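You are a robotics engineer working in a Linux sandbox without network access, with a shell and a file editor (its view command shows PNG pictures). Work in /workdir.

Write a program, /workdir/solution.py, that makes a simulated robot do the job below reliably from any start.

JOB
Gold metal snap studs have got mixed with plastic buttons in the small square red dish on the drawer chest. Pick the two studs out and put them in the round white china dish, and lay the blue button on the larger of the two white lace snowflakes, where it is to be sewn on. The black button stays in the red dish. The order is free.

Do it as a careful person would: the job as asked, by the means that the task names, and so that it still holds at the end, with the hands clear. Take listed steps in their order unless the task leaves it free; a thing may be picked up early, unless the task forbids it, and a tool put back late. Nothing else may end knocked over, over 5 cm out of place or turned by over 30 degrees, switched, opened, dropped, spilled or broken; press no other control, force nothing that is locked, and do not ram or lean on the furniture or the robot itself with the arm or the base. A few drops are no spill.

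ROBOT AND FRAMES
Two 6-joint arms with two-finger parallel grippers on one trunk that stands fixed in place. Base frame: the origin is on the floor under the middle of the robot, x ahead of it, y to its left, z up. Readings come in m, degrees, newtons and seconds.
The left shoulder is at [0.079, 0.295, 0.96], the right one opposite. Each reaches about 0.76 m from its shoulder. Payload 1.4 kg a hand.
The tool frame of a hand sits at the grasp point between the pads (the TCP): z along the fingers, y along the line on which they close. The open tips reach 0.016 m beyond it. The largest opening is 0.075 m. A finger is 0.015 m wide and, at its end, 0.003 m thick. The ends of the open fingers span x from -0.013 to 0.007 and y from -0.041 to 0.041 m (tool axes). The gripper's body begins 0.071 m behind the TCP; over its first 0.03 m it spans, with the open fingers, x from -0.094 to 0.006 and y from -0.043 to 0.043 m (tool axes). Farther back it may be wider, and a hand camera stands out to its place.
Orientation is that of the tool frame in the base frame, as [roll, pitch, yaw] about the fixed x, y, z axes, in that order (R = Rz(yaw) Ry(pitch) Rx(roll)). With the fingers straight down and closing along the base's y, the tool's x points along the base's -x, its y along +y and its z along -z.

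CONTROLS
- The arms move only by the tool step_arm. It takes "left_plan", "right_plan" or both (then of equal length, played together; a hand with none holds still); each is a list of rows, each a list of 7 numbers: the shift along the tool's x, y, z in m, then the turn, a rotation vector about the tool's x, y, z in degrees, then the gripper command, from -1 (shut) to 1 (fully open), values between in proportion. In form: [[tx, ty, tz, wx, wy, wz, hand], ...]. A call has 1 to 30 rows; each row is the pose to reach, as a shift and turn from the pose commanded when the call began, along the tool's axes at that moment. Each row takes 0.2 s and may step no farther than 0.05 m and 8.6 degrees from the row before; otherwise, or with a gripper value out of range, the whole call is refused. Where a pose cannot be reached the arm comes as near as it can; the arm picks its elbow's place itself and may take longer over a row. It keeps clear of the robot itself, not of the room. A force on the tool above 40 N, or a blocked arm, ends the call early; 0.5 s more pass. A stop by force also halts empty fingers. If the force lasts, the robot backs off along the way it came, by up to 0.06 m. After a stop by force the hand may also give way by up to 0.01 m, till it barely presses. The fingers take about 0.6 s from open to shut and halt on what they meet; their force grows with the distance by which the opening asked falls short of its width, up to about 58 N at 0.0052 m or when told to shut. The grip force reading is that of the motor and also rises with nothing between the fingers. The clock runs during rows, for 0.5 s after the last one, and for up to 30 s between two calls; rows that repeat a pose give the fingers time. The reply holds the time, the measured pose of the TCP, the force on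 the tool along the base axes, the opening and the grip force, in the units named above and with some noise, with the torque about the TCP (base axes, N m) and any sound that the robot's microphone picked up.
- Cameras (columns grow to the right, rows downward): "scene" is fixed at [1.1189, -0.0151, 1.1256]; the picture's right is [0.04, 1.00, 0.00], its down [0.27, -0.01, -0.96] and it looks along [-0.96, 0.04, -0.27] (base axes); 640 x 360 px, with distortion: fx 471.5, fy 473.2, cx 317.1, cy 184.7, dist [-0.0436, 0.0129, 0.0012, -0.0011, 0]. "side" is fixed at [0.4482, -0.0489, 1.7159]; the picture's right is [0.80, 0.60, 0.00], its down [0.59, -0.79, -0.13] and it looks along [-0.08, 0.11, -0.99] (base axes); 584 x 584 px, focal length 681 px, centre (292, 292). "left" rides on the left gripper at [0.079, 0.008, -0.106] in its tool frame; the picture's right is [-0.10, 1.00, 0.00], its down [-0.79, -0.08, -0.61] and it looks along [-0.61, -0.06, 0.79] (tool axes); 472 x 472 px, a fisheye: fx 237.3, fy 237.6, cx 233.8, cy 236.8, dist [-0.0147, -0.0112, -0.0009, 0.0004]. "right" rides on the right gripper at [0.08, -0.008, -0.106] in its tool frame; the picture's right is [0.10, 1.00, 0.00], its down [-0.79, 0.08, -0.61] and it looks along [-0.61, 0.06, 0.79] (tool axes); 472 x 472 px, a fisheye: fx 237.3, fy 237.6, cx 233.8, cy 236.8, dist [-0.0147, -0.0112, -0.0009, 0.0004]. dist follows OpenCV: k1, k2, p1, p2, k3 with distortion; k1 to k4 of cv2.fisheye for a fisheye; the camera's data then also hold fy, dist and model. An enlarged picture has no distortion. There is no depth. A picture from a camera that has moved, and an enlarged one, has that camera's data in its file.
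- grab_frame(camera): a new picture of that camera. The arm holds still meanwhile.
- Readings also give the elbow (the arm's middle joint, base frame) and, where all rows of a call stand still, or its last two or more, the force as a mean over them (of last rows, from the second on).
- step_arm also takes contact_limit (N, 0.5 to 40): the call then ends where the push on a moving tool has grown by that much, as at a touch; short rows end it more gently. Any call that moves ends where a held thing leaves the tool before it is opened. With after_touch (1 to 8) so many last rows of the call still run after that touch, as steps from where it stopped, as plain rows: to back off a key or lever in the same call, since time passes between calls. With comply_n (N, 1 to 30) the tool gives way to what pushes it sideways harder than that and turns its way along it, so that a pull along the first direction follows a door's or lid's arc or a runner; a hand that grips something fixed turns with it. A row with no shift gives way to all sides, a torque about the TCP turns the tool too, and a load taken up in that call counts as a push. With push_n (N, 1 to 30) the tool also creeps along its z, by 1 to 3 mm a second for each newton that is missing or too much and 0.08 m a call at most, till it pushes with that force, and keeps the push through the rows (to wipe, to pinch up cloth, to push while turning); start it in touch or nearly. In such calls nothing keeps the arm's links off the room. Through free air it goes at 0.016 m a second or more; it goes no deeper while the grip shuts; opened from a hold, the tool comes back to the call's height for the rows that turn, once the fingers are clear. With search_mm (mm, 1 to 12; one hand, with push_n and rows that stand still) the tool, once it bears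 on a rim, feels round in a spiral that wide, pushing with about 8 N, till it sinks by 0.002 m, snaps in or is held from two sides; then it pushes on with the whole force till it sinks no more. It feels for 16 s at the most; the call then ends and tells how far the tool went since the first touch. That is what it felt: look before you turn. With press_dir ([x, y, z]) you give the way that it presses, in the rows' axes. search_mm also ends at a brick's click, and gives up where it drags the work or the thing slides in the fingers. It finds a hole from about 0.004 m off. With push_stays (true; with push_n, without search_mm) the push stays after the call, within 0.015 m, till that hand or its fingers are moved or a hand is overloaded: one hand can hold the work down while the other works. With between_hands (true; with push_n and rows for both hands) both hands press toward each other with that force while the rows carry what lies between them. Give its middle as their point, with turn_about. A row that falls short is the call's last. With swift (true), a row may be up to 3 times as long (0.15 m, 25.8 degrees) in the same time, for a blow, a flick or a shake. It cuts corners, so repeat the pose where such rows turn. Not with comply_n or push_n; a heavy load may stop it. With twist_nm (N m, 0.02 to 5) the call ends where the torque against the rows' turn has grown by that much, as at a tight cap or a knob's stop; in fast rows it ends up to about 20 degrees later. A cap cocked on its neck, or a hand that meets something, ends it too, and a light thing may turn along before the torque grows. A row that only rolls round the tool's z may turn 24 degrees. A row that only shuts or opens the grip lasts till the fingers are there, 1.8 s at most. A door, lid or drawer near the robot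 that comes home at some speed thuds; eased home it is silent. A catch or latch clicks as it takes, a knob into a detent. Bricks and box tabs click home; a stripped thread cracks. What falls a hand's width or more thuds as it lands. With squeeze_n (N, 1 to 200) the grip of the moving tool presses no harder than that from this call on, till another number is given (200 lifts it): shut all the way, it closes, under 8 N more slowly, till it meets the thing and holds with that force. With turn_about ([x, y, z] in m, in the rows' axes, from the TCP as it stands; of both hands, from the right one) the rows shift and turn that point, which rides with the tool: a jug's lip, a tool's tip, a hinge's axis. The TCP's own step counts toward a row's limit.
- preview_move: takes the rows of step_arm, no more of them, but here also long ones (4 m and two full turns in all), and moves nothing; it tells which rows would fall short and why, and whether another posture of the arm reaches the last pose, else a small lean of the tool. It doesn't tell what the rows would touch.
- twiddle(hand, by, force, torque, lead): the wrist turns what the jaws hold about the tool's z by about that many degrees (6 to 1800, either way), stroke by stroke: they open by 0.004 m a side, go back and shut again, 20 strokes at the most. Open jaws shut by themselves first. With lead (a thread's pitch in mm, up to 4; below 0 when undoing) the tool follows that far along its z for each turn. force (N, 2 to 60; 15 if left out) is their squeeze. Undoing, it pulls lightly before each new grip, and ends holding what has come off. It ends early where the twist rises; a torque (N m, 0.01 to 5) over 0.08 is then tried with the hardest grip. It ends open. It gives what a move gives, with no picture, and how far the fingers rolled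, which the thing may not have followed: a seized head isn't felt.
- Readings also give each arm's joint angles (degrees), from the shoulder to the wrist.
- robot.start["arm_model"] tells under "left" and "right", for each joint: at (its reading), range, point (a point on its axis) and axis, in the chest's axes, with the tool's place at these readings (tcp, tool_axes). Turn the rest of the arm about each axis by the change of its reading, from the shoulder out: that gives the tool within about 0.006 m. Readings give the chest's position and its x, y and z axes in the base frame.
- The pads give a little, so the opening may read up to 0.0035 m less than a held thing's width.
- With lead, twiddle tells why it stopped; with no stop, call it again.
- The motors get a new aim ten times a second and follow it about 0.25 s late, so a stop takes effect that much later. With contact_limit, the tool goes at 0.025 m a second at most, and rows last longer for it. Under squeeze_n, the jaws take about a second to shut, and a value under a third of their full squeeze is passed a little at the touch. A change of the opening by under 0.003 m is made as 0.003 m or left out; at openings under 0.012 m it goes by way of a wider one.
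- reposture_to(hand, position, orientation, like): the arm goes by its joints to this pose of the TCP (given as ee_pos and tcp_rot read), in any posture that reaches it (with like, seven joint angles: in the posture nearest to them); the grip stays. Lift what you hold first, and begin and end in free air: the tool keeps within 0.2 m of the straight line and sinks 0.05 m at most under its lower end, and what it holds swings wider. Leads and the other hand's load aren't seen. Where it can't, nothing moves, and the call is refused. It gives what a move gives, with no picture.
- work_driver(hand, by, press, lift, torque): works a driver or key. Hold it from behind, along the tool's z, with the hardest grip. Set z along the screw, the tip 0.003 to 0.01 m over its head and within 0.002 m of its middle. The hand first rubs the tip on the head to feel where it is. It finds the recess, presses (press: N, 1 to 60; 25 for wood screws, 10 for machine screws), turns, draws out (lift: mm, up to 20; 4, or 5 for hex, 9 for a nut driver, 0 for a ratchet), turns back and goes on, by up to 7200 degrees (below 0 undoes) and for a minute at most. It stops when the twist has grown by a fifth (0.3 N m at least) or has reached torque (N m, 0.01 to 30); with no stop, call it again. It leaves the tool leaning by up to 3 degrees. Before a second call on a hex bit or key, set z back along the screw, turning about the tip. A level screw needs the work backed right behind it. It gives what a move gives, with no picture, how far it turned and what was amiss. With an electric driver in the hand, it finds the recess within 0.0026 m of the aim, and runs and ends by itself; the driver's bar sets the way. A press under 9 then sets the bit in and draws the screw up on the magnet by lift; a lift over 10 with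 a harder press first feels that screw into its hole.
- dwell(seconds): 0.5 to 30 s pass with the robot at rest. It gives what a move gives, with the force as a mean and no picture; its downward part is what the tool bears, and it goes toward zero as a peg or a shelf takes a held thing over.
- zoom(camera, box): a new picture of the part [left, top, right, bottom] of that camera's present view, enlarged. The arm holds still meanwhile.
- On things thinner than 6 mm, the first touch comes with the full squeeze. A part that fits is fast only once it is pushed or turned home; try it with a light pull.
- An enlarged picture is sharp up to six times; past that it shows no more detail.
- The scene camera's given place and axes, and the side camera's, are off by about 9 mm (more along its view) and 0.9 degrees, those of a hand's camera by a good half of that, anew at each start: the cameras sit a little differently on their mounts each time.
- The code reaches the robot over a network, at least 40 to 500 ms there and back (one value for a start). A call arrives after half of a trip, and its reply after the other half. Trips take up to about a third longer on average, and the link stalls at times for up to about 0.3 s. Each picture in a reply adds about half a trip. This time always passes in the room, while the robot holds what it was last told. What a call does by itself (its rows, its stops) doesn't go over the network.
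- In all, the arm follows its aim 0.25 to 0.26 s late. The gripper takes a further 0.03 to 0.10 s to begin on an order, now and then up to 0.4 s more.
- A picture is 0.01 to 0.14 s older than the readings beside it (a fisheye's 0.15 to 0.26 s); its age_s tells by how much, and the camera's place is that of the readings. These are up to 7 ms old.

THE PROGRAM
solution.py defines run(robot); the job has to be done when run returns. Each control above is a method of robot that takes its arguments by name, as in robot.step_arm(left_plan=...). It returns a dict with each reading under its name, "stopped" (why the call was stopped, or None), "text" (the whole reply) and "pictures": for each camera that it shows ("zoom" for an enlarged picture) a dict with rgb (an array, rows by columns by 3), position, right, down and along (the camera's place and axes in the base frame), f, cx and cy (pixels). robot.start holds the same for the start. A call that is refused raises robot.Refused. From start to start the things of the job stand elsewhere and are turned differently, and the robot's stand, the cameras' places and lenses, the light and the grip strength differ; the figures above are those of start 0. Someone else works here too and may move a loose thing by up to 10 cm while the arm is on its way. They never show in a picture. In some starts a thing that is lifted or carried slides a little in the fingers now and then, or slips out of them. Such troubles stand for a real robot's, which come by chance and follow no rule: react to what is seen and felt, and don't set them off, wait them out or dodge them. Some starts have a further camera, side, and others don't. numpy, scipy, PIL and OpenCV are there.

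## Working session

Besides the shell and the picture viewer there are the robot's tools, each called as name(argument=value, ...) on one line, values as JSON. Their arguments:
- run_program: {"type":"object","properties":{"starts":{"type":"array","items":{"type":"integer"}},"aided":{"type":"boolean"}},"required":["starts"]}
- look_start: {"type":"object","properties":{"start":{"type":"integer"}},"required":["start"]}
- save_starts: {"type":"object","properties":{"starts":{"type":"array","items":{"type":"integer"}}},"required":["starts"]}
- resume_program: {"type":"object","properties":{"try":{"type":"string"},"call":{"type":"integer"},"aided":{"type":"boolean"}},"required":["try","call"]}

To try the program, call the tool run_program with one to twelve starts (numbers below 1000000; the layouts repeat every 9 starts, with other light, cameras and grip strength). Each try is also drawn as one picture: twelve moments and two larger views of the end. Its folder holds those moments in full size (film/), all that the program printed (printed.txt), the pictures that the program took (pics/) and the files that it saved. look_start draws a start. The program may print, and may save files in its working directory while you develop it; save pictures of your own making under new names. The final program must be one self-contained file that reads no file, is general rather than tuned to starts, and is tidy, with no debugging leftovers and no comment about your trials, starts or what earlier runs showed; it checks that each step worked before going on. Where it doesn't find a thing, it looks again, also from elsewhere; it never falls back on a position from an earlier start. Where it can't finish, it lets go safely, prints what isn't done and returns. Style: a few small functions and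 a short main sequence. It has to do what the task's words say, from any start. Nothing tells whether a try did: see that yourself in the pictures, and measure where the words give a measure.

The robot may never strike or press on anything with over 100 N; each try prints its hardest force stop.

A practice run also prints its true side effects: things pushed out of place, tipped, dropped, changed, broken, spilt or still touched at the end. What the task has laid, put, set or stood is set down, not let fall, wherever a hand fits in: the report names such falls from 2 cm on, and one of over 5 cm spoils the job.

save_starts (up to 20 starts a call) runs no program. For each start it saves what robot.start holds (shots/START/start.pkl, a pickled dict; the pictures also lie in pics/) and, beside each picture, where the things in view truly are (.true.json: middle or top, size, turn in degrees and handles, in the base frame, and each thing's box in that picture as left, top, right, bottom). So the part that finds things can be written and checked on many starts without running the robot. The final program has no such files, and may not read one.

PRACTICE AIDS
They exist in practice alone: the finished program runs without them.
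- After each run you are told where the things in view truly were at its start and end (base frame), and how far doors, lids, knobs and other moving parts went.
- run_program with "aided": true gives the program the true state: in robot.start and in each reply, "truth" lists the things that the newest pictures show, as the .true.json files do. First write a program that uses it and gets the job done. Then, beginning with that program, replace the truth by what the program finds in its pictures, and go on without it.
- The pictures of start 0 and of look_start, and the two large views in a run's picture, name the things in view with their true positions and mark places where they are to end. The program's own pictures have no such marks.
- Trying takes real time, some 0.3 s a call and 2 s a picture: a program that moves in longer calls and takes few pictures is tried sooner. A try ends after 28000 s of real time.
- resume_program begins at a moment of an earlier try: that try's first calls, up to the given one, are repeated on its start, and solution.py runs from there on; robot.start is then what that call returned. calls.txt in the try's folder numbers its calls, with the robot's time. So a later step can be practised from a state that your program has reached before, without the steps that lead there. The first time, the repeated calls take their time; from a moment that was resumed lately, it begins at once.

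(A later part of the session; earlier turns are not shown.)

```bash
cd /workdir; cat dev/final.py
```

```text
"""Put the two gold studs in the white dish and lay the blue button on the large snowflake.

Each hand finds things with its own camera and steers by it, so the errors of the arm's
readings cancel out. The red dish is called the tray here, and the white dish the bowl.
Lengths are in metres, angles in degrees.
"""
from collections import namedtuple

import cv2
import numpy as np
from scipy.optimize import least_squares
from scipy.spatial.transform import Rotation

UP = np.array([0.0, 0.0, 1.0])
TIP = np.array([0.005, 0.0, 0.016])  # the corner of the fingers' ends that the camera sees, in tool axes
WRIST = np.array([0.005, 0.0, -0.19])  # the point about which the hand sags
TIP_WIDTH, TIP_THICKNESS, MAX_GAP, SQUEEZE = 0.012, 0.003, 0.075, 15
FINGER = np.array([(0.12 * up, 0, -up) for up in (0.04, 0.03, 0.007, 0.004, 0)] + [(-TIP_WIDTH / 2, 0, 0)]
                  + [(-TIP_WIDTH - up, 0, -up) for up in (0, 0.004, 0.007, 0.02, 0.035)])  # outline from TIP
TRAY_HALF, TRAY_CORNER, TRAY_WALL = 0.0385, 0.011, 0.003
BOWL_RADIUS, FLAKE_RADIUS = 0.059, 0.069
CLOTH, TRAY_OUTLINE = 0.003, 0.01  # heights above the chest's top
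CREAM = np.array([1.0, 1.01, 0.95])  # the colour of the chest's top

Spot = namedtuple("Spot", "score centre yaw", defaults=(0.0,))  # a score from 1 on is a sure find
Item = namedtuple("Item", "name colour radius least_gap edge")  # edge: height of its rim
Place = namedtuple("Place", "name find radius floor rim")  # heights above the chest's top
Grasp = namedtuple("Grasp", "risk yaw lean offset opening")  # offset: from the item to the fingertips


class NotFound(Exception):
    """Something that the job needs is nowhere to be seen."""


# ---------------------------------------------------------------- geometry

def spin(yaw):
    return Rotation.from_euler("z", yaw, degrees=True).as_matrix()


def ahead(yaw):
    return spin(yaw)[:, 0]


def attitude(yaw, lean):
    """Tool axes with the fingers down and their tips leaning ahead along yaw."""
    return Rotation.from_euler("yz", [180 - lean, yaw], degrees=True).as_matrix()


def flat(vectors):
    """Horizontal length."""
    return np.linalg.norm(vectors[..., :2], axis=-1)


def at_height(point, z):
    return np.r_[point[:2], z]


def grid(half, step=0.001):
    """A level grid of points, reaching half steps each way."""
    x, y = np.mgrid[-half:half + 1, -half:half + 1] * step
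    return np.dstack([x, y, 0 * x])


def beyond_tray(points, centre, yaw):
    """How far points lie outside the tray's outline; negative inside it."""
    over = abs(((points - centre) @ spin(yaw))[..., :2]) - (TRAY_HALF - TRAY_CORNER)
    return flat(np.maximum(over, 0)) + np.minimum(over.max(-1), 0) - TRAY_CORNER


class View:
    """An undistorted picture, the pose of the camera that took it and the point it was aimed at."""

    def __init__(self, picture, place, axes, aim):
        self.rgb, self.f, self.c = picture["rgb"], picture["f"], np.array([picture["cx"], picture["cy"]])
        self.place, self.axes, self.aim = place, axes, aim

    def rays(self, pixels):
        return np.c_[(pixels - self.c) / self.f, np.ones(len(pixels))] @ self.axes.T

    def ground(self, pixels, z):
        rays = self.rays(pixels)
        return self.place + rays * (z - self.place[2]) / np.minimum(rays[:, 2:], -0.01)

    def from_above(self, centre, half=200, step=0.001):
        """The picture redrawn as a map of the level plane round a point, and each map pixel's place."""
        points = centre + grid(half, step)
        local = (points - self.place) @ self.axes
        pixels = self.c + self.f * local[..., :2] / np.maximum(local[..., 2:], 1e-3)
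        return cv2.remap(self.rgb, pixels.astype("f4"), None, cv2.INTER_CUBIC), points


# ---------------------------------------------------------------- the arms

class Hand:
    """One arm with its gripper, its camera and what that camera has found."""

    def __init__(self, robot, side):
        self.robot, self.side, self.reply = robot, side, robot.start
        self.model, self.lens = robot.start["arm_model"][side], robot.start["pictures"][side]
        self.chest = np.array(robot.start["chest position"])
        self.pivot = self.chest + self.model["point"][0]
        tcp, axes = self.reading()
        self.eye = axes.T @ (self.lens["position"] - tcp) - TIP
        self.eye_axes = axes.T @ np.array([self.lens[k] for k in ("right", "down", "along")]).T
        self.gains = colour_gains(self.lens["rgb"])
        self.sag, self.opening, self.took_at = np.eye(3), MAX_GAP, None
        self.table, self.known = self.chest[2] - 0.2, {}  # calibrate() measures the table's height

    def read(self, name):
        return np.array(self.reply[f"{self.side}_{name}"])

    def reading(self):
        return self.read("ee_pos"), Rotation.from_euler("xyz", self.read("tcp_rot"), degrees=True).as_matrix()

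    def bearing(self, point):
        return np.degrees(np.arctan2(point[1] - self.pivot[1], point[0] - self.pivot[0]))

    def error(self, point):
        """The turn from the read to the true tool axes; it swings round with the shoulder."""
        heading = spin(self.bearing(point))
        return heading @ self.sag @ heading.T

    def lever(self, point, axes):
        """The way from the read TCP to the true fingertips, for these read tool axes."""
        return axes @ WRIST + self.error(point) @ axes @ (TIP - WRIST)

    @property
    def tip(self):
        return self.reading()[0] + self.lever(*self.reading())

    @property
    def axes(self):
        return self.error(self.tip) @ self.reading()[1]

    @property
    def gap(self):
        return float(self.read("finger_gap"))

    @property
    def holds(self):
        return self.opening == 0 and self.gap > 0.0012

    def in_tray(self, point):
        return beyond_tray(point, *self.known[TRAY][1:]) < 0

    def move(self, tip=None, axes=None, opening=None, pace=0.03, rest=1, **options):
        """Go straight to a pose of the fingertips; what is left out stays as it is."""
        tcp, now = self.reading()
        tip = self.tip if tip is None else tip
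        then = now if axes is None else self.error(tip).T @ axes
        self.opening = self.opening if opening is None else opening
        shift = now.T @ (tip - self.lever(tip, then) - tcp)
        turn = Rotation.from_matrix(now.T @ then).as_rotvec(degrees=True)
        count = min(30 - rest, 1 + int(max(np.linalg.norm(shift) / pace, np.linalg.norm(turn) / 7)))
        rows = [np.r_[np.r_[shift, turn] * min(1, row / count), 2 * self.opening / MAX_GAP - 1].tolist()
                for row in range(1, count + rest + 1)]
        self.reply = self.robot.step_arm(**{f"{self.side}_plan": rows}, **options)

    def chain(self, angles):
        """Fingertips, read tool axes and Jacobian at these joint angles."""
        turn, shift, axes, points = np.eye(3), self.chest, [], []
        for axis, point, angle in zip(self.model["axis"], self.model["point"], angles - self.model["at"]):
            axes.append(turn @ axis)
            points.append(turn @ point + shift)
            turn = turn @ Rotation.from_rotvec(np.multiply(axis, angle), degrees=True).as_matrix()
            shift = points[-1] - turn @ point
        tcp, tool = turn @ self.model["tcp"] + shift, turn @ np.transpose(self.model["tool_axes"])
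        tip = tcp + self.lever(tcp, tool)
        return tip, tool, np.c_[np.cross(axes, tip - points), axes].T

    def reaches(self, tip, axes):
        angles, axes = self.read("joint angles"), self.error(tip).T @ axes
        low, high = np.transpose(self.model["range"])
        margin = np.array([3, 3, 0, 15, 3, 3, 3])
        for _ in range(12):
            there, tool, jacobian = self.chain(angles)
            miss = np.r_[tip - there, Rotation.from_matrix(axes @ tool.T).as_rotvec()]
            if np.linalg.norm(miss) < 1e-3:
                return True
            step = np.clip(np.degrees(np.linalg.pinv(jacobian) @ miss), -25, 25)
            angles = np.clip(angles + step, low + margin, high - margin)
        return False

    def swing(self, shift):
        """How the tool turns when only three joints make a shift."""
        jacobian = self.chain(self.read("joint angles"))[2][:, [0, 1, 4]]
        return Rotation.from_rotvec(jacobian[3:] @ np.linalg.solve(jacobian[:3], shift)).as_matrix()

    def nudge(self, shift, **options):
        """Shift the fingertips with three joints only, so that the others' friction stays out of it."""
        self.move(self.tip + shift, self.error(self.tip + shift) @ self.swing(shift) @ self.reading()[1], **options)

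    def zoom(self, box, aim):
        picture = self.robot.zoom(camera=self.side, box=[int(edge) for edge in box])["pictures"]["zoom"]
        picture = dict(picture, rgb=np.minimum(picture["rgb"] * self.gains, 255).astype("u1"))
        return View(picture, self.tip + self.axes @ self.eye, self.axes @ self.eye_axes, aim)

    def look(self, point, around):
        """An enlarged picture of what lies that far around a point."""
        ray = self.eye_axes.T @ (self.axes.T @ (point - self.tip) - self.eye)
        offset = self.lens["f"] * np.arctan2(flat(ray), ray[2]) * ray[:2] / max(flat(ray), 1e-9)
        half = np.clip(self.lens["f"] * around / np.linalg.norm(ray), 40, 120)
        middle = np.clip(offset + [self.lens["cx"], self.lens["cy"]], half, len(self.lens["rgb"]) - half)
        return self.zoom([*(middle - half), *(middle + half)], point)


# ---------------------------------------------------------------- finding things in a picture

def colour_gains(rgb):
    """The factors that undo a camera's colour cast, judged by the palest part of its picture."""
    pale = np.median(rgb[rgb.min(2) >= bright(rgb.min(2))], 0) / CREAM
    return pale.max() / pale


def blur(image, sigma):
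    return cv2.GaussianBlur(image.astype("f4"), (0, 0), sigma)


def chroma(rgb):
    smooth = blur(rgb, 1)
    return np.moveaxis(smooth / (smooth.sum(2, keepdims=True) + 15), 2, 0)


def bright(image):
    """The level of a picture's bright parts; what lay outside the camera's view is left out."""
    return np.percentile(np.append(image[image > 0], 1), 90)


def red(rgb):
    r, g, b = chroma(rgb)
    return (r - g > 0.13) & (b - g > -0.03)


def gold(rgb):
    """Not a plain mask: the bright yellow of metal counts for more than the dull one of cloth."""
    r, g, b = chroma(rgb)
    glint = (rgb[..., :2].min(2) > 225) & (g - b > 0.02)
    mask = ((g - b > 0.09) & (r > 1.03 * g)) | (glint & (glint.mean() < 0.025))
    shine = (blur(rgb[..., 0], 1) - blur(rgb[..., 2], 1)) / bright(rgb)
    return mask * np.clip(shine / 0.4, 0.55, 1)


def blue(rgb):
    r, g, b = chroma(rgb)
    return (b - r > 0.08) & (b - g > 0.06)


def colourless(rgb):
    return np.ptp(chroma(rgb), axis=0) < 0.08


def white(rgb):
    light = blur(rgb.min(2), 1)
    return colourless(rgb) & (light > 0.5 * bright(light))


def mean_over(image, weights):
    kernel = (weights / (abs(weights).sum() + 1e-9)).astype("f4")
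    return cv2.filter2D(image.astype("f4"), -1, kernel, borderType=cv2.BORDER_CONSTANT)


def peak(scores, points, yaw=0.0):
    index = np.unravel_index(scores.argmax(), scores.shape)
    return Spot(float(scores[index]), points[index], yaw)


def best(spots):
    return max(spots, key=lambda spot: spot.score, default=None)


def edges(image, faint):
    """Colour edges as complex numbers: the angle is twice the edge's, the size tends to 1 above faint."""
    light = np.log(blur(image, 1) + 8)
    dx, dy = np.gradient(light - 0.6 * light.mean(2, keepdims=True), axis=(0, 1))
    return ((dx + 1j * dy) ** 2).sum(2) / ((dx ** 2 + dy ** 2).sum(2) + faint ** 2)


def follows(edge, beyond, width):
    """For each pixel, how well the edges round it follow an outline, given as the distance beyond it."""
    dx, dy = np.gradient(beyond)
    outline = np.exp(2j * np.arctan2(dy, dx) - (beyond / width) ** 2)
    return sum(mean_over(part(edge), part(outline)) * abs(part(outline)).sum()
               for part in (np.real, np.imag)) / abs(outline).sum()


def match_tray(view, guess, half, rises, turns):
    """The best match, near a guess, of the tray's outline: its rim and the foot of the wall facing the camera."""
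    around, spots = grid(60), []
    foot = 0.007 * (view.place - guess.centre) / (view.place - guess.centre)[2]
    maps = [view.from_above(guess.centre + 0.001 * up * UP, half) for up in rises]
    maps = [(edges(image, 0.1), red(image), points) for image, points in maps]
    for yaw in np.add(guess.yaw, turns):
        beyond = np.minimum(beyond_tray(around, 0, yaw), beyond_tray(around, foot, yaw))
        for edge, mask, points in maps:
            redness = mean_over(mask, abs(beyond + 0.006) < 0.004)
            spots.append(peak(follows(edge, beyond, half * 1e-5) * redness / 0.42, points, yaw))
    return best(spots)


def find_tray(view, table):
    """A red rounded square, matched from coarse to fine. Its size in the picture also gives its height."""
    spot = match_tray(view, Spot(0, at_height(view.aim, table + TRAY_OUTLINE)), 200, (-12, 0, 12), range(0, 90, 10))
    spot = match_tray(view, spot, 100, (-5, 0, 5), range(-6, 7, 2))
    return match_tray(view, spot, 80, range(-7, 8), (0,))


def find_bowl(view, table):
    """A round edge of the bowl's size with plain white inside it."""
    image, points = view.from_above(at_height(view.aim, table + BOWL.rim))
    edge, beyond = edges(image, 0.007), flat(grid(70)) - BOWL_RADIUS
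    rim = np.max([follows(edge, beyond + play, 0.002) for play in (-0.003, 0, 0.003)], 0)
    return peak(rim * mean_over(white(image), abs(beyond + 0.02) < 0.012) ** 2 / 0.42, points)


def find_flake(view, table):
    """White lace that looks the same after a quarter turn, out to the large snowflake's radius."""
    image, points = view.from_above(at_height(view.aim, table + CLOTH))
    light = np.log(image.min(2) + 15.0)
    lace = np.pad(blur(np.tanh((blur(light, 0.7) - blur(light, 3)) / 0.08), 0.7), 70)
    size, alike = len(image), 0
    offsets = [(u, v) for u in range(1, 70, 2) for v in range(1, 70, 2)
               if 0.36 < np.hypot(u, v) * 0.001 / FLAKE_RADIUS < 0.9]
    for u, v in offsets:
        a, b, c, d = (lace[70 + i:70 + i + size, 70 + j:70 + j + size] for i, j in ((u, v), (-v, u), (-u, -v), (v, -u)))
        alike += (a + c) * (b + d) / len(offsets)
    return peak(alike * mean_over(white(image), flat(grid(40)) < 0.04) / 0.4, points)


def find_items(view, item, z):
    """Patches of an item's colour and size that stand out from their surroundings, the clearest first."""
    image, points = view.from_above(at_height(view.aim, z))
    mask, out = item.colour(image), flat(grid(25)) / item.radius
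    scores, spots = (mean_over(mask, out < 1) - mean_over(mask, abs(out - 1.7) < 0.4)) / 0.65, []
    while scores.max() > 0.3:
        spots.append(peak(scores, points))
        scores[flat(points - spots[-1].centre) < 1.6 * item.radius] = 0
    return spots


def measure_item(view, item, guess, within):
< truncated lines 342-496 >
...of it: in the tray, along the way or round about."""
    def loose(view, z):
        return [measure_item(view, item, spot.centre, 0.004) for spot in find_items(view, item, z)
                if flat(spot.centre - view.aim) < 0.1 and flat(spot.centre - hand.known[goal].centre) > goal.radius]

    def weighed(spot):  # likelier near the way, and less likely where grasps have already failed
        failures = sum(flat(point - spot.centre) < 0.006 for point in tried)
        return spot._replace(score=spot.score - 6 * flat(way - spot.centre).min() - 0.15 * failures)

    view = locate(hand, TRAY, turn)
    spot = best(spot for spot in loose(view, hand.table + TRAY.floor) if hand.in_tray(spot.centre))
    if spot:
        return spot.centre, view
    way, finds = np.linspace(hand.known[TRAY].centre, hand.known[goal].centre, 7), []
    for point in (*way[1::2], *(way[0] + 0.08 * ahead(yaw) for yaw in (-50, 0, 50, 110)), *tried[-1:]):
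        finds += map(weighed, loose(hover(hand, point, turn), hand.table + CLOTH))
        if finds and best(finds).score > 1.2:
            break
    if finds and best(finds).score > 0.55:
        return best(finds).centre, hover(hand, best(finds).centre, turn)
    return None


# ---------------------------------------------------------------- picking and placing

def clearance(hand, points, centre, others):
    """How far points near centre stay from the tray's wall and from other things, sideways or overhead."""
    beyond = beyond_tray(points, *hand.known[TRAY][1:])
    wall = -beyond - TRAY_WALL if hand.in_tray(centre) else beyond
    rooms = [np.maximum(flat(points - top) - radius, points[..., 2] - top[2]) for top, radius in others]
    return np.min([np.maximum(wall, points[..., 2] - hand.table - TRAY.rim), *rooms], 0)


def risk(room):
    return np.exp(-room / 0.001)


def bite_risk(item, bite, lean):
    """The bite is how far along the fingers' ends the item lies; tilted ends soon pass over a thin item."""
    lifted = np.maximum(bite * np.radians(lean + 3.5), (bite - TIP_WIDTH) * np.radians(lean - 3.5))
    return risk(bite + 0.001) + risk(TIP_WIDTH - bite) + risk(7 * (item.edge - lifted))


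def fit_fingers(hand, item, centre, others, yaw, lean):
    """The safest grasp in one attitude."""
    bites, gaps = np.arange(0, TIP_WIDTH, 0.001), np.arange(0.001, 0.0051, 0.0005)
    bite, side, gap, outer, _, _ = np.ix_(bites, [1, -1], gaps, [0, 1], [0], [0])
    across = side * (item.radius + outer * (gap + TIP_THICKNESS - 0.1 * FINGER[:, 2:]))
    points = centre - item.edge * UP - bite * ahead(yaw) + across * ahead(yaw + 90) + FINGER @ attitude(yaw, lean).T
    fingers = risk(gaps) + risk(clearance(hand, points, centre, others).min((3, 4)))
    risks = fingers.min(2).sum(1) + bite_risk(item, bites, lean)
    left, right = gaps[fingers[risks.argmin()].argmin(1)]
    offset = spin(yaw) @ [-bites[risks.argmin()], (left - right) / 2, -item.edge]
    return Grasp(risks.min(), yaw, lean, offset, 2 * item.radius + left + right)


def plan_grasp(hand, item, centre, view, turn):
    """The safest grasp that the arm reaches and the camera can watch; turn breaks ties."""
    others = [(spot.centre + 0.004 * UP, kind.radius) for kind in (STUD, BLUE, BLACK)
              for spot in find_items(view, kind, centre[2])
              if spot.score > 0.6 and hand.in_tray(spot.centre) and flat(spot.centre - centre) > 1.5 * item.radius]
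    bowl = [(hand.known[BOWL].centre, BOWL_RADIUS + 0.003)] if hand.known[BOWL].score >= 1 else []
    long_axis, options = np.angle(stretch(view, item, centre)) / 2, []
    for aside in range(-110, 111, 10):
        for lean in (1.5, 4, 8, 13, 18, 24, 30):
            yaw = hand.bearing(centre) + aside
            grasp = fit_fingers(hand, item, centre, others + bowl, yaw, lean)
            sight = centre + np.outer(np.linspace(0, 0.4, 40), attitude(yaw, lean) @ hand.eye)
            hidden = risk(clearance(hand, sight, centre, bowl).min())
            askew = 4 * np.sin(np.radians(yaw) - long_axis) ** 2 * (item is STANDING)  # it is taken by its faces
            awkward = 0.0005 * abs(aside - turn) + 0.003 * lean
            options.append(grasp._replace(risk=grasp.risk + hidden + askew + awkward))
    for grasp in sorted(options, key=lambda option: option.risk):
        if grasp.risk < risk(-0.006) and hand.reaches(centre + 0.03 * UP, attitude(grasp.yaw, grasp.lean)):
            return grasp
    return None


def lower(hand, aim, lowest):
    """Sink in steps toward the point that aim() gives, till something bears or the tips are down to lowest.

    Contact shows as ordered travel that the arm doesn't make. False if aim() loses its point.
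    """
    slack, pauses = -0.02, 0  # at first the joints' friction may swallow this much
    for _ in range(40):
        target = aim()
        if target is None:
            return False
        before = hand.tip
        height = before[2] - target[2]
        miss = (target - before) * (slack < 0.002)  # steering while in touch would drag things along
        drop = np.clip(height - 0.012, 0.003, 0.012)
        if flat(miss) > 0.003 and 0.009 < height < 0.015 and pauses < 4:
            drop, pauses = 0, pauses + 1
        hand.nudge(at_height(miss * np.clip(flat(miss) / 0.006, 0.6, 1), -drop))
        sunk = before[2] - hand.tip[2]
        slack = 0 if sunk > 0.6 * drop > 0 else slack + drop - sunk
        if hand.tip[2] < lowest or slack > (0.007 if height < 0.003 else 0.015):
            break
    return True


def rise(hand, height):
    """Lift the fingertips straight up; the first step leans outward against the arm's inward drag."""
    for outward in (0.15, 0, 0, 0):
        left = hand.table + height - hand.tip[2]
        if left > 0.003:
            hand.nudge(left * (UP + outward * ahead(hand.bearing(hand.tip))), pace=0.01)


def ease_off(hand, item):
    """Lift the fingertips as far off the cloth as the item allows, so that they don't gather it up as they shut."""
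    height = hand.tip[2] + max(0.0007, item.edge - 0.004)
    for step in [0.008] + [0.002] * 15:
        if hand.tip[2] < height:
            hand.nudge(step * (UP + 0.15 * ahead(hand.bearing(hand.tip))))


def grip(hand, item, opening):
    """Shut the fingers, and open them again if what stops them can't be the item."""
    hand.move(opening=0, rest=4, squeeze_n=SQUEEZE)
    hand.took_at = hand.tip, hand.axes
    if not item.least_gap < hand.gap < 2.1 * item.radius:
        hand.move(opening=opening, rest=2)


def pick(hand, item, centre, grasp):
    """Steer the fingers down round an item by sight, shut them and lift. Gives up if the item is gone."""
    axes, within = attitude(grasp.yaw, grasp.lean), 0.028

    def aim():
        nonlocal centre, within
        view = hand.look(centre, 0.03)
        spot = measure_item(view, item, centre, within)
        if spot.score < 1:  # it may be hidden by the fingers, or lie tilted so that it isn't round
            if hand.tip[2] < centre[2] + 0.012:
                return centre + grasp.offset
            spot = best(spot for spot in find_items(view, item, centre[2]) if flat(spot.centre - centre) < within)
        if spot is None:
            return None
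        centre, within = spot.centre, 0.01
        return centre + grasp.offset

    hand.move(at_height(centre, hand.tip[2]), axes, grasp.opening, squeeze_n=200)
    hand.move(centre + grasp.offset + 0.04 * UP, hand.swing(0.04 * UP) @ axes, rest=2)
    for allowed in (0.6, 0.8, 1.2, np.inf):
        there = settled = lower(hand, aim, hand.table - 0.01)
        if there:  # the touch tells the floor's height, and with it where the item truly lies
            centre = at_height(centre, min(hand.tip[2], hand.table + TRAY.floor + 0.005) + item.edge)
            aim()
            bite, aside, _ = (centre - hand.tip) @ spin(grasp.yaw)
            settled = bite_risk(item, bite, grasp.lean) + risk(grasp.opening / 2 - item.radius - abs(aside)) < allowed
        if settled:
            if not hand.in_tray(centre):
                ease_off(hand, item)
            grip(hand, item, grasp.opening)
        if hand.holds and hand.in_tray(centre):
            hand.table = hand.tip[2] - TRAY.floor
        rise(hand, TRAY.rim + 0.015)
        if settled or not there:
            return


def hanging(hand, item):
    """How far an item that has swivelled in the fingers may hang below them."""
    return max(0, 2 * item.radius - 0.002 - hand.gap)


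def holds_blue(hand):
    """Whether the blue button shows between the fingers, after a step aside from one left lying."""
    rise(hand, TRAY.rim + 0.013 + hanging(hand, BLUE))
    hand.move(hand.tip + 0.02 * hand.axes[:, 1], pace=0.02)
    image, points = hand.look(hand.tip, 0.03).from_above(hand.tip, 32, 0.0004)
    bite, aside, _ = np.moveaxis((hand.tip - points) @ hand.axes, 2, 0)
    return blue(image)[(abs(bite - 0.004) < 0.005) & (abs(aside) < 0.0015)].mean() > 0.2


def fetch(hand, item, centre, view, turn):
    """Plan and make the grasp of an item seen in a view."""
    if item is STUD and not shows_post(view, centre):
        item = UPTURNED
    elif item is BLUE and abs(stretch(view, item, centre)) > 0.4:
        item = STANDING
    elif not hand.in_tray(centre):
        item = item._replace(edge=0.002)  # the fingers sink into cloth, the item doesn't
    sight = view.place - centre
    centre = centre + sight * item.edge / sight[2]
    grasp = plan_grasp(hand, item, centre, view, turn)
    if grasp:
        pick(hand, item, centre, grasp)
    if hand.holds and item.colour is blue and not holds_blue(hand):
        put_back(hand, item)


def carry(hand, item, goal, offset):
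    """Bring the held item over its goal, following that if it was moved. Returns where the tips are to go down."""
    seen = False
    for _ in range(12):
        spot = hand.known[goal]
        yaw = hand.bearing(spot.centre)
        target = at_height(spot.centre, hand.table + goal.floor) + offset - 0.004 * ahead(yaw)
        if not hand.holds or flat(target - hand.tip) < 0.01:
            return target if hand.holds and seen else None
        part = 1 / np.ceil(flat(target - hand.tip) / 0.06)
        stop = hand.tip + part * (target - hand.tip)
        height = max(TRAY.rim, goal.rim * (flat(stop - spot.centre) < 0.1)) + 0.013 + hanging(hand, item)
        rise(hand, height)
        turn = Rotation.from_matrix(attitude(yaw, 10) @ hand.axes.T).as_rotvec()
        hand.move(at_height(stop, hand.table + height), Rotation.from_rotvec(part * turn).as_matrix() @ hand.axes,
                  pace=0.02)
        seen = recognise(hand, goal, hand.look(spot.centre, 0.12))
    return None


def set_down(hand, item, target):
    lower(hand, lambda: target if hand.holds else None, target[2] + 0.001)
    hand.move(opening=2 * item.radius + 0.007, rest=2)


def put_back(hand, item, shift=0):
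    """Set the held item down as it was taken, at the same spot or so far from it."""
    tip, axes = hand.took_at
    hand.move(at_height(tip + shift, hand.tip[2]), axes, pace=0.02)
    set_down(hand, item, tip + shift)


def tip_over(hand, item):
    """Lay down a button that stands on its rim between the open fingers: one of them pushes it round its foot."""
    across, arm = hand.axes[:, 1], 1.2 * item.radius
    foot = at_height(hand.tip + hand.gap / 2 * across, min(hand.tip[2], hand.table + FLAKE.floor))
    rise(hand, foot[2] - hand.table + arm)
    for angle in np.radians([0, 35, 70, 105]):
        hand.move(foot + arm * (np.sin(angle) * across + np.cos(angle) * UP), pace=0.005)


def bring(hand, item, goal, offset):
    """Set what the hand holds down at its goal, or back where it was if the goal isn't seen."""
    target, on_rim = carry(hand, item, goal, offset), item is BLUE and hand.gap < 0.006
    if target is not None:
        set_down(hand, item, target)
        if on_rim:
            tip_over(hand, item)
    elif hand.holds:
        put_back(hand, item)
    rise(hand, BOWL.rim + 0.02)


# ---------------------------------------------------------------- the job

def survey(hand):
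    """Calibrate a hand and note where it sees the three places."""
    views = calibrate(hand)
    hand.known = {place: best(place.find(view, hand.table) for view in views) for place in (TRAY, BOWL, FLAKE)}
    locate(hand, TRAY)
    hand.table = hand.known[TRAY].centre[2] - TRAY_OUTLINE


def shift_black(hand, point, view, within):
    """Move the black button to a bare part of the tray, if it lies on top and that near a point."""
    spot = best(spot for spot in find_items(view, BLACK, hand.table + TRAY.floor) if hand.in_tray(spot.centre))
    if spot is None or spot.score < 1 or flat(spot.centre - point) > within:
        return False
    shift = hand.known[TRAY].centre + clear_patch(hand, view, TRAY) - spot.centre
    fetch(hand, BLACK, spot.centre, view, 0)
    if hand.holds:
        put_back(hand, BLACK, at_height(shift, 0))
    rise(hand, BOWL.rim + 0.02)
    return True


def deliver(hand, item, count, goal):
    """Move items to their goal till that many are seen lying there."""
    tried = []
    for turn in (0,) * count + (0, 30, -30):
        view = locate(hand, goal, turn)
        if count_on(hand, view, item, goal) >= count:
            return True
        offset = clear_patch(hand, view, goal)
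        found = find_loose(hand, item, goal, turn, tried)
        if found and not shift_black(hand, *found, BLACK.radius + item.radius / 2):
            tried.append(found[0])
            fetch(hand, item, *found, turn)
            bring(hand, item, goal, offset)
    return count_on(hand, locate(hand, goal), item, goal) >= count


def park(hand):
    hand.move(hand.pivot + [0.24, 0, 0.05], attitude(0, 0), MAX_GAP)


def take_turn(hand, item, count, goal, uncover):
    """One hand works at its part of the job and gets clear again. Returns whether that part is done."""
    done = False
    try:
        if not hand.known:
            survey(hand)
        if uncover:
            shift_black(hand, hand.tip, locate(hand, TRAY), np.inf)
        done = deliver(hand, item, count, goal)
        if done and item is BLUE and not count_on(hand, locate(hand, TRAY), BLACK, TRAY):
            print("Not done: the black button is not to be seen in the red dish.")
    except (NotFound, hand.robot.Refused) as trouble:
        print(f"Trouble while moving the {item.name}: {trouble}.")
        if hand.holds:
            put_back(hand, item)
        rise(hand, BOWL.rim + 0.02)
    park(hand)
    return done


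def run(robot):
    left, right = Hand(robot, "left"), Hand(robot, "right")
    park(left)
    parts = [(right, STUD, 2, BOWL), (left, BLUE, 1, FLAKE)]
    for uncover in (False, False, True):  # one thing may cover another, so an unfinished part comes round again
        parts = [part for part in parts if not take_turn(*part, uncover)]
    for _, item, _, goal in parts:
        print(f"Not done: a {item.name} is not to be seen at the {goal.name}.")
```

```bash
cd /workdir; sed -n 338,500p dev/final.py
```

```text
    return spots


def measure_item(view, item, guess, within):
    """The item near a guess, placed exactly by its round edge and its colour."""
    step = 0.00025
    image, points = view.from_above(guess, 64 + int(within / step), step)
    edge, mask = edges(image, 0.03), item.colour(image)
    out, off = flat(grid(64, step)) / item.radius, flat(points - guess)
    rim = np.max([follows(edge, out - size, 0.05) for size in (0.95, 1, 1.05, 1.1)], 0)
    inside, outside = mean_over(mask, out < 1), mean_over(mask, abs(out - 1.35) < 0.15)
    scores = rim * np.minimum(1.8, 0.9 + 3 * inside) + 1.2 * (inside - outside) - 15 * off
    return peak(scores * (off < within), points)


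def shows_post(view, centre):
    return abs(edges(view.from_above(centre, 10, 0.0003)[0], 0.05)).mean() > 0.3


def stretch(view, item, centre):
    """How oval an item looks, as a complex number whose angle is twice that of the long axis."""
    image, points = view.from_above(centre, 36, 0.0005)
    weights, spread = item.colour(image) + 1e-9, points @ [1, 1j, 0]
    spread -= np.average(spread, weights=weights)
    return (weights * spread ** 2).sum() / (weights * abs(spread) ** 2).sum()


def clear_patch(hand, view, place):
    """The offset from a place's middle to where an item is best put: in a dish, a bare part of its floor."""
    if place is FLAKE:
        return np.zeros(3)
    colour, room, within = (white, 0.012, 0.016) if place is BOWL else (red, 0.018, 0.024)
    image = view.from_above(at_height(hand.known[place].centre, hand.table + place.floor), 45)[0]
    bare = mean_over(colour(image), flat(grid(18)) < room)
    return peak((bare - 5 * flat(grid(45))) * (flat(grid(45)) < within), grid(45)).centre


def count_on(hand, view, item, place):
    spots = find_items(view, item, hand.table + place.floor)
    return sum(flat(spot.centre - hand.known[place].centre) < place.radius for spot in spots)


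STUD = Item("stud", gold, 0.0065, 0.003, 0.0007)
UPTURNED = STUD._replace(edge=0.0035)  # standing on its post
BLUE = Item("blue button", blue, 0.0107, 0.0015, 0.002)
STANDING = BLUE._replace(edge=0.009)  # on its rim
BLACK = BLUE._replace(name="black button", colour=colourless)
TRAY = Place("red dish", find_tray, 0.04, 0.006, 0.013)
BOWL = Place("white dish", find_bowl, 0.045, 0.009, 0.04)
FLAKE = Place("large snowflake", find_flake, 0.03, 0.007, 0.003)


# ---------------------------------------------------------------- calibration

def find_eye(hand, views):
    """The camera's place on the gripper, from the fingertips: they stay dark while the background changes."""
    light = blur(np.max([view.rgb.max(2) for view in views], 0), 0.8)
    shade = np.median([light[-30:, :30], light[-30:, -30:]])
    dark = (light < shade + 0.4 * (np.median(light) - shade)).astype("u1")
    labels = cv2.connectedComponents(cv2.morphologyEx(dark, cv2.MORPH_OPEN, np.ones((3, 3))))[1]
    tips = []
    for corner in (labels[-30:, :30], labels[-30:, -30:]):
        rows, columns = np.nonzero(labels == np.bincount(corner[corner > 0], minlength=1).argmax())
        tips.append([columns[rows < rows.min() + views[-1].f / 75].mean(), rows.min()])
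    rays = views[-1].rays(np.array(tips)) @ hand.axes
    rays /= rays[:, 2:]
    eye = -rays.mean(0) * (hand.gap + TIP_THICKNESS) / max(np.linalg.norm(rays[0] - rays[1]), 0.01)
    abreast = abs(rays[0, 0] - rays[1, 0]) < 0.06 * abs(rays[0, 1] - rays[1, 1])
    return eye if abreast and np.linalg.norm(eye - hand.eye) < 0.04 else None


def shared_points(views, z):
    """For pairs of views, where on the plane z each of them sees the same features of the table."""
    sift, features, pairs = cv2.SIFT_create(contrastThreshold=0.02), [], []
    for i, view in enumerate(views):
        image, points = view.from_above(at_height(view.aim, z))
        keys, codes = sift.detectAndCompute(image, cv2.erode(image.max(2), np.ones((15, 15))))
        if len(keys) < 15:
            continue
        places = points[0, 0] + [[key.pt[1] * 0.001, key.pt[0] * 0.001, 0] for key in keys]
        for j, other_places, other_codes in features:
            matches = [a for a, b in cv2.BFMatcher().knnMatch(codes, other_codes, k=2) if a.distance < 0.7 * b.distance]
            if len(matches) >= 20:
                here, there = places[[m.queryIdx for m in matches]], other_places[[m.trainIdx for m in matches]]
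                level = cv2.findHomography(here[:, :2], there[:, :2], cv2.RANSAC, 0.002)[1].ravel() > 0
                pairs.append((i, here[level], j, there[level]))
        features.append((i, places, codes))
    return pairs


def calibrate(hand):
    """Sweep once to measure the camera's mount, the hand's sag and the table's height; returns the views."""
    for reach in (0.43, 0.47, 0.39):
        views, fingers, tips, axes = zip(*[(view, hand.zoom([134, 110, 334, 310], hand.tip), hand.tip, hand.axes)
                                           for view in sweep(hand, reach, (8, 20, 32, 44))])
        eye = find_eye(hand, fingers)
        if eye is None:
            continue
        for view, tip, tool in zip(views, tips, axes):
            view.place = tip + tool @ eye
        pairs, wrists = shared_points(views, hand.table), tips + axes @ (WRIST - TIP)
        if pairs:
            break
    else:
        raise NotFound("the fingertips or the chest's top are not to be seen")

    def seen_at(i, points, x):  # x: table height, common sag, and a little play for each view
        tilt = Rotation.from_rotvec(spin(hand.bearing(tips[i])) @ (x[1:4] + x[4 + 3 * i:7 + 3 * i])).as_matrix()
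        place, rays = wrists[i] + tilt @ (views[i].place - wrists[i]), (points - views[i].place) @ tilt.T
        return (place + rays * (x[0] - place[2]) / rays[:, 2:])[:, :2].ravel() / (views[0].place[2] - x[0])

    def misfit(x):
        return np.concatenate([seen_at(i, a, x) - seen_at(j, b, x) for i, a, j, b in pairs] + [x[4:]]) / 0.002

    x = least_squares(misfit, np.r_[hand.table, np.zeros(3 + 3 * len(views))], loss="soft_l1", x_scale=0.01).x
    hand.eye, hand.table, hand.sag = eye, x[0], Rotation.from_rotvec(x[1:4]).as_matrix()
    for view, tip, wrist in zip(views, tips, wrists):
        view.place, view.axes = wrist + hand.error(tip) @ (view.place - wrist), hand.error(tip) @ view.axes
    return views


# ---------------------------------------------------------------- looking about

def sweep(hand, reach, turns):
    """Swing the hand inward over the chest and take a wide view at each stop."""
    for yaw in -np.sign(hand.pivot[1]) * np.array(turns):
        hand.move(at_height(hand.pivot, hand.table + 0.15) + reach * ahead(yaw), attitude(yaw, 15), MAX_GAP, rest=2)
        yield hand.zoom([126, 40, 346, 260], hand.tip)


def hover(hand, point, turn=0):
    """Look down on a point from close by, with the hand turned aside by so many degrees."""
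    yaw = hand.bearing(point) + turn
    hand.move(at_height(point, hand.table + 0.1) - 0.02 * ahead(yaw), attitude(yaw, 20), MAX_GAP, rest=2)
    return hand.look(point, 0.085)


def recognise(hand, place, view):
    """Whether a view shows a place about where it was last seen. A sure match becomes its known position."""
    last, spot = hand.known[place], place.find(view, hand.table)
    if spot.score >= 1:
        hand.known[place] = spot
    return flat(spot.centre - last.centre) < (0.03 if spot.score >= 1 else 0.015 if last.score >= 1 else 0)


def locate(hand, place, turn=0):
    """See a place from close by, searching the top anew if it isn't where it was last seen."""
    for reach in (None, 0.47, 0.38):
        if reach:
            hand.known[place] = best(place.find(view, hand.table) for view in sweep(hand, reach, range(-4, 57, 12)))
        for aside in (turn, turn - 25):
            view = hover(hand, hand.known[place].centre, aside)
            if recognise(hand, place, view):
                return view
    raise NotFound(f"the {place.name} is not to be found")


def find_loose(hand, item, goal, turn, tried):
    """An item that isn't at its goal yet, and a view of it: in the tray, along the way or round about."""
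    def loose(view, z):
        return [measure_item(view, item, spot.centre, 0.004) for spot in find_items(view, item, z)
                if flat(spot.centre - view.aim) < 0.1 and flat(spot.centre - hand.known[goal].centre) > goal.radius]
```

View /workdir/runs/023_start49/film.png

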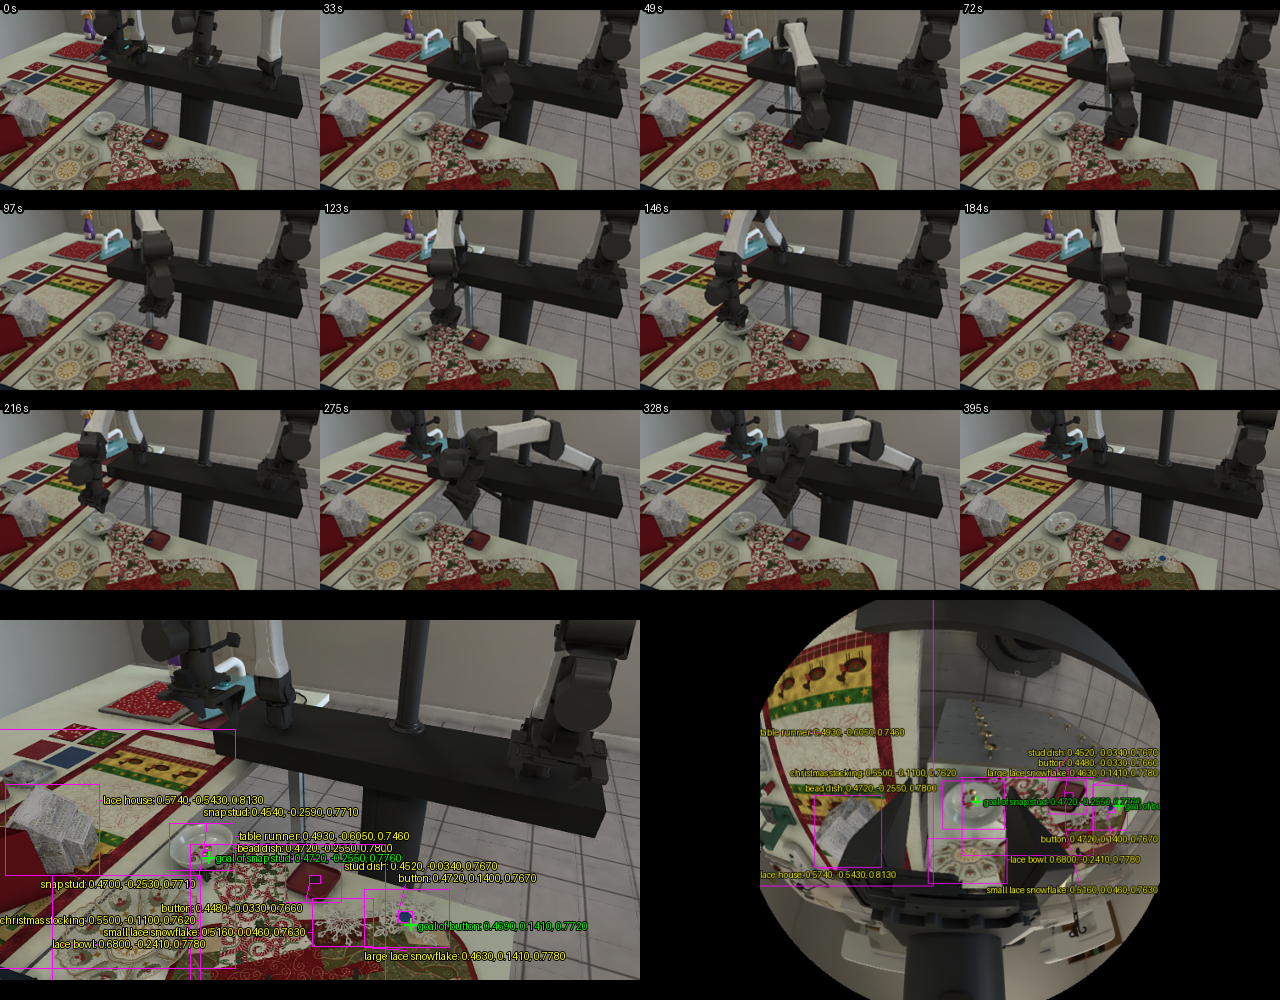

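```bash
cd /workdir; tail -60 runs/023_start49/notes.txt | cut -c1-200; cat dev/tail.py
```

```text
l 333.3 lower want [ -4.9   3.3 -12. ] moved [-3.3  2.4 -9.2] at [473.3 -61.5 786.8] F [-5.7, 4.4, 1.3] gap 0.0303  
   meas 2.55 [472.1 -62.8 772.8] rel [  1.4  -1.6 -14. ]
l 335.0 lower want [-1.  1. -4.] moved [-0.9 -0.3 -1.9] at [472.4 -61.8 784.9] F [-1.8, 1.5, 1.3] gap 0.0303  
   meas 2.53 [471.4 -63.3 772.8] rel [  1.6  -1.4 -12.1]
l 336.6 lower want [ 0.  0. -3.] moved [-0.3  0.1 -2.4] at [472.1 -61.6 782.4] F [-0.5, 1.0, 1.2] gap 0.0303  
   meas 2.49 [471.1 -63.3 772.8] rel [ 1.7 -1.2 -9.7]
l 338.2 lower want [-0.8  0.8 -3. ] moved [-1.3  0.8 -4.2] at [470.8 -60.8 778.2] F [-0.3, 0.6, 1.4] gap 0.0303  
   meas 2.42 [471.1 -63.3 772.8] rel [ 2.5  0.2 -5.4]
l 339.8 lower want [-0.1  0.3 -3. ] moved [-1.3  1.6 -6.5] at [469.6 -59.2 771.7] F [-3.9, 3.0, 1.0] gap 0.0303  
   meas 2.33 [471.1 -62.8 772.8] rel [3.6 1.7 1.1]
l 341.4 lower want [ 0.7 -0.4 -3. ] moved [-0.1  0.  -1.7] at [469.5 -59.1 770. ] F [-2.8, 3.4, 0.8] gap 0.0303  
   meas 2.31 [471.1 -62.3 772.8] rel [3.1 1.8 2.8]
l 343.0 lower want [ 0.8 -0.1 -3. ] moved [ 1.5 -0.8 -2.1] at [470.9 -60.  767.9] F [-6.2, 4.9, 1.3] gap 0.0303  
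   meas 2.34 [472.6 -57.6 772.8] rel [-2.4  1.7  4.9]
l 344.6 lower want [ 1.2  5.  -3. ] moved [ 0.9  0.8 -0.4] at [471.8 -59.2 767.5] F [2.3, -2.8, 2.6] gap 0.0303  
   meas 2.38 [473.4 -55.8 772.8] rel [-3.4  1.6  5.3]
l 346.2 lower want [ 0.  0. -3.] moved [ 0.   0.  -0.3] at [471.8 -59.2 767.2] F [4.6, -3.7, 4.2] gap 0.0303  
   meas 2.42 [473.4 -55.6 772.8] rel [-3.6  1.6  5.6]
l 347.9 lower want [ 0.  0. -3.] moved [-0.  -0.  -0.2] at [471.7 -59.2 767. ] F [-2.6, 0.6, 3.4] gap 0.0303  
# z767.0
   meas 2.34 [472.9 -61.3 769. ] rel [2.1 1.2 2. ]
l 350.9 pick want [0. 0. 0.] moved [ 2.6 -0.5  0. ] at [474.3 -59.7 767.1] F [-2.3, 0.1, 2.5] gap 0.0207  
# shut g20.7
l 352.4 rise want [ 2.5 -2.2 22. ] moved [-1.9  0.9  1.1] at [472.4 -58.8 768.1] F [-6.2, 4.7, -0.1] gap 0.0207  
l 353.9 rise want [ 0.   0.  20.9] moved [-3.9  3.6 13.9] at [468.5 -55.2 782. ] F [-0.4, -1.2, -2.5] gap 0.0207  
l 355.1 rise want [0.  0.  7.1] moved [ 1.7 -1.3 10.5] at [470.2 -56.5 792.5] F [1.2, -0.8, -1.7] gap 0.0207  
# rel [2.1 1.2 2. ] g20.7
l 356.3 holds_blue want [20.  -0.5  0.2] moved [23.5 -1.1 15.9] at [493.8 -57.6 808.5] F [-7.6, 5.3, -0.3] gap 0.0207  
# blue True
l 358.2 carry want [ -4.4  49.3 -21.4] moved [ -5.2  47.9 -31.9] at [488.6  -9.7 776.6] F [7.6, -4.1, -0.2] gap 0.0207  
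   find large snowflake 0.47 [475.8  37.2 764.1] 0
l 360.2 rise want [ 1.3 -0.9 10.5] moved [-2.4  2.4  2.3] at [486.1  -7.3 778.9] F [1.4, -1.6, -1.8] gap 0.0207  
l 361.4 rise want [0.  0.  8.1] moved [ 2.7 -2.2 13.4] at [488.8  -9.5 792.3] F [5.3, -3.8, -1.3] gap 0.0207  
l 362.9 carry want [-4.4 49.6 -5.2] moved [-4.4 49.9 -5.4] at [484.4  40.4 786.8] F [5.9, -4.2, -0.5] gap 0.0207  
   find large snowflake 1.28 [479.8 135.2 764.1] 0
l 365.2 carry want [-4.2 48.1  0.2] moved [-3.4 48.9  1.4] at [481.   89.3 788.3] F [9.1, -5.5, -1.8] gap 0.0207  
   find large snowflake 2.10 [479.8 136.2 764.1] 0
l 367.5 carry want [-4.9 48.3 -1.2] moved [-5.6 46.  -0.2] at [475.3 135.3 788.1] F [5.8, -2.1, -0.8] gap 0.0207  
   find large snowflake 0.97 [479.8 137.2 764.1] 0
# carry [476.1 137.6 768.1] g20.7
l 369.4 lower want [ 0.4  1.4 -8. ] moved [ 2.6  1.4 -0.8] at [478.  136.7 787.3] F [-0.5, 0.0, 0.5] gap 0.0207  
l 370.6 lower want [-1.1  0.6 -7.2] moved [-0.1  0.4 -3.8] at [477.9 137.1 783.5] F [-0.7, -0.4, 1.6] gap 0.0207  
l 371.8 lower want [-1.1  0.3 -3.4] moved [-0.9  0.8 -3.2] at [477.  137.9 780.3] F [-2.4, 0.2, 1.1] gap 0.0207  
l 372.9 lower want [-0.6 -0.2 -3. ] moved [-2.5  0.7 -5.5] at [474.5 138.6 774.8] F [-3.3, 1.7, 0.6] gap 0.0207  
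l 374.1 lower want [ 1.  -0.6 -3. ] moved [ 2.8 -1.1 -0.2] at [477.3 137.5 774.5] F [-1.6, 0.0, 1.5] gap 0.0207  
l 375.2 lower want [ 0.  0. -3.] moved [ 0.5 -0.1 -2.4] at [477.8 137.4 772.2] F [-0.6, 0.2, 1.7] gap 0.0207  
l 376.4 lower want [-1.   0.1 -3. ] moved [-2.   0.7 -4.2] at [475.8 138.  767.9] F [-3.6, 1.8, 1.1] gap 0.0207  
l 378.6 set_down want [0. 0. 0.] moved [-0.1 -0.9  0.1] at [475.7 137.1 768. ] F [0.3, 0.6, 0.6] gap 0.0289  
# rel z768.0 F0.6
l 380.7 rise want [ 7.4 -2.9 53.1] moved [ 3.9 -0.3 39.4] at [479.6 136.8 807.4] F [2.6, -1.3, -1.8] gap 0.0289  
l 382.1 rise want [ 0.   0.  13.7] moved [-0.4  0.6 12.2] at [479.2 137.4 819.5] F [-2.5, 0.6, -3.2] gap 0.0289  
l 384.2 locate want [-19.1  -4.3  41.5] moved [-16.7  -3.   46.1] at [462.5 134.4 865.6] F [4.9, -1.9, 0.2] gap 0.0751  
   find large snowflake 1.40 [479.8 137.2 764.1] 0
located large snowflake 1.40 [479.8 137.2 764.1] 0
# n=1
l 387.8 locate want [ -16.8 -165.2   -4.6] moved [ -15.5 -164.1    3.5] at [446.9 -29.8 869.1] F [-4.7, 4.6, -0.6] gap 0.0751  
   find red dish 1.86 [459.8 -43.8 774.1] 84
located red dish 1.86 [459.8 -43.8 774.1] 84
# n=1
l 394.9  want [-147.   329.9  100.1] moved [-143.8  324.8   96.1] at [303.1 295.  965.2] F [2.4, -0.8, 0.4] gap 0.0751  


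# ================= development logging =================
import pickle as _pk, traceback as _tb
np.set_printoptions(suppress=True,linewidth=200,precision=1)
LOG=[];TXT=[];SUM=[];TAG=['']
def note(*a): TXT.append(' '.join(str(x) for x in a))
def brief(*a): note('#',*a);SUM.append(' '.join(str(x) for x in a))
_move=Hand.move
def move(s,tip=None,*a,**k):
    t0=s.tip;held=s.holds;_move(s,tip,*a,**k);r=s.reply
    extra=[l for l in r['text'].split('\n') if not l.startswith(('left_','right_','chest','t:')) and 'joints allow' not in l]
    note(s.side[0],r['t'],TAG[-1],'want',((t0 if tip is None else tip)-t0)*1000,'moved',(s.tip-t0)*1000,'at',s.tip*1000,'F',r[s.side+'_wrist_force'],'gap',s.gap,r['stopped'] or '',extra or '')
    if r['stopped']: brief('STOP',r['t'],TAG[-1],str(r['stopped'])[:50],s.tip*1000)
    if k.get('squeeze_n')==SQUEEZE: brief('shut g%.1f'%(s.gap*1000))
    if held and s.opening>0: brief('rel z%.1f F%.1f'%(s.tip[2]*1000,r[s.side+'_wrist_force'][2]))
    elif held and not s.holds: brief('LOST',r['t'],TAG[-1],s.tip*1000)
Hand.move=move
_zoom=Hand.zoom
def zoom(s,box,aim):
    v=_zoom(s,box,aim);d=dict(v.__dict__);d['rgb']=cv2.imencode('.jpg',v.rgb,[1,97])[1].tobytes()
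    LOG.append(dict(tag=TAG[-1],side=s.side,view=d,pose=(s.tip,s.axes),gap=s.gap,t=s.reply['t'],pivot=s.pivot,eye=s.eye,eye_axes=s.eye_axes,sag=s.sag,table=s.table))
    return v
Hand.zoom=zoom
def wrap(name,after=None):
    f=globals()[name]
    def g(*a,**k):
        TAG.append(name)
        try: r=f(*a,**k)
        finally: TAG.pop()
        if after: after(r,*a)
        return r
    globals()[name]=g;return g
def sp(s): return 'None' if s is None else '%.2f %s %.0f'%(s.score,s.centre*1000,s.yaw)
def _meas(r,v,item,g,w):
    sc=r.score;r=r.centre if sc>=1 else None
    p,R=LOG[-1]['pose'];y=R[:,1];fw=np.cross(y,UP)
    LOG[-1]['rel']=None if r is None else np.array([fw@(r-p),y@(r-p),r[2]-p[2]])*1000
    note('   meas %.2f'%sc,None if r is None else r*1000,'rel',LOG[-1]['rel'])
def _pick(r,h,*a): LOG[-1]['tag']='touch';brief('rel',LOG[-1].get('rel'),'g%.1f'%(h.gap*1000))
wrap('measure_item',_meas)
wrap('calibrate',lambda r,h:brief('\n ',h.side,'table %.0f'%(h.table*1000),'sag',Rotation.from_matrix(h.sag).as_rotvec(degrees=True),'eye',h.eye*1000))
wrap('locate',lambda r,h,p,*a:note('located',p.name,sp(h.known[p])))
wrap('find_loose',lambda r,h,*a:brief('\n    t%.0f loose'%h.reply['t'],None if r is None else r[0]*1000))
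wrap('count_on',lambda r,h,v,i,p:(brief('n=%d'%r),LOG[-1].update(tag='count')))
def _plan(r,h,i,c,*a):
    if r is None: return brief('NOPLAN')
    brief('UP '*(i is UPTURNED)+'RIM '*(i is STANDING)+'r%.1f yaw%.0f lean%.0f b%.0f op%.0f'%(r.risk,r.yaw-h.bearing(c),r.lean,-r.offset@ahead(r.yaw)*1000,r.opening*1000))
wrap('plan_grasp',_plan)
wrap('lower',lambda r,h,*a:TAG[-1]=='pick' and brief('z%.1f'%(h.tip[2]*1000) if r else 'gone'))
wrap('pick',_pick);wrap('rise');wrap('set_down');wrap('put_back',lambda *a:brief('PUTBACK'))
wrap('carry',lambda r,h,*a:brief('carry',None if r is None else r*1000,'g%.1f'%(h.gap*1000)))
TRAY,BOWL,FLAKE=[p._replace(find=wrap(p.find.__name__,lambda r,*a,n=p.name:note('   find',n,sp(r)))) for p in(TRAY,BOWL,FLAKE)]
_run=run
def run(robot):
    try: _run(robot)
    except BaseException: brief(_tb.format_exc());raise
    finally:
        _pk.dump(LOG,open('log.pkl','wb'));open('notes.txt','w').write('\n'.join(TXT)+'\n');open('brief.txt','w').write(' | '.join(SUM)+'\n')
_ease=ease_off
def ease_off(h,i):
    t=h.tip;_ease(h,i);y=h.axes[:,1];d=h.tip-t;brief('ease',np.array([np.cross(y,UP)@d,y@d,d[2]])*1000)
wrap('holds_blue',lambda r,h:brief('blue',r));wrap('tip_over',lambda r,h,*a:brief('tipped',h.tip*1000));wrap('shift_black',lambda r,*a:r and brief('SHIFTED BLACK'))
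```

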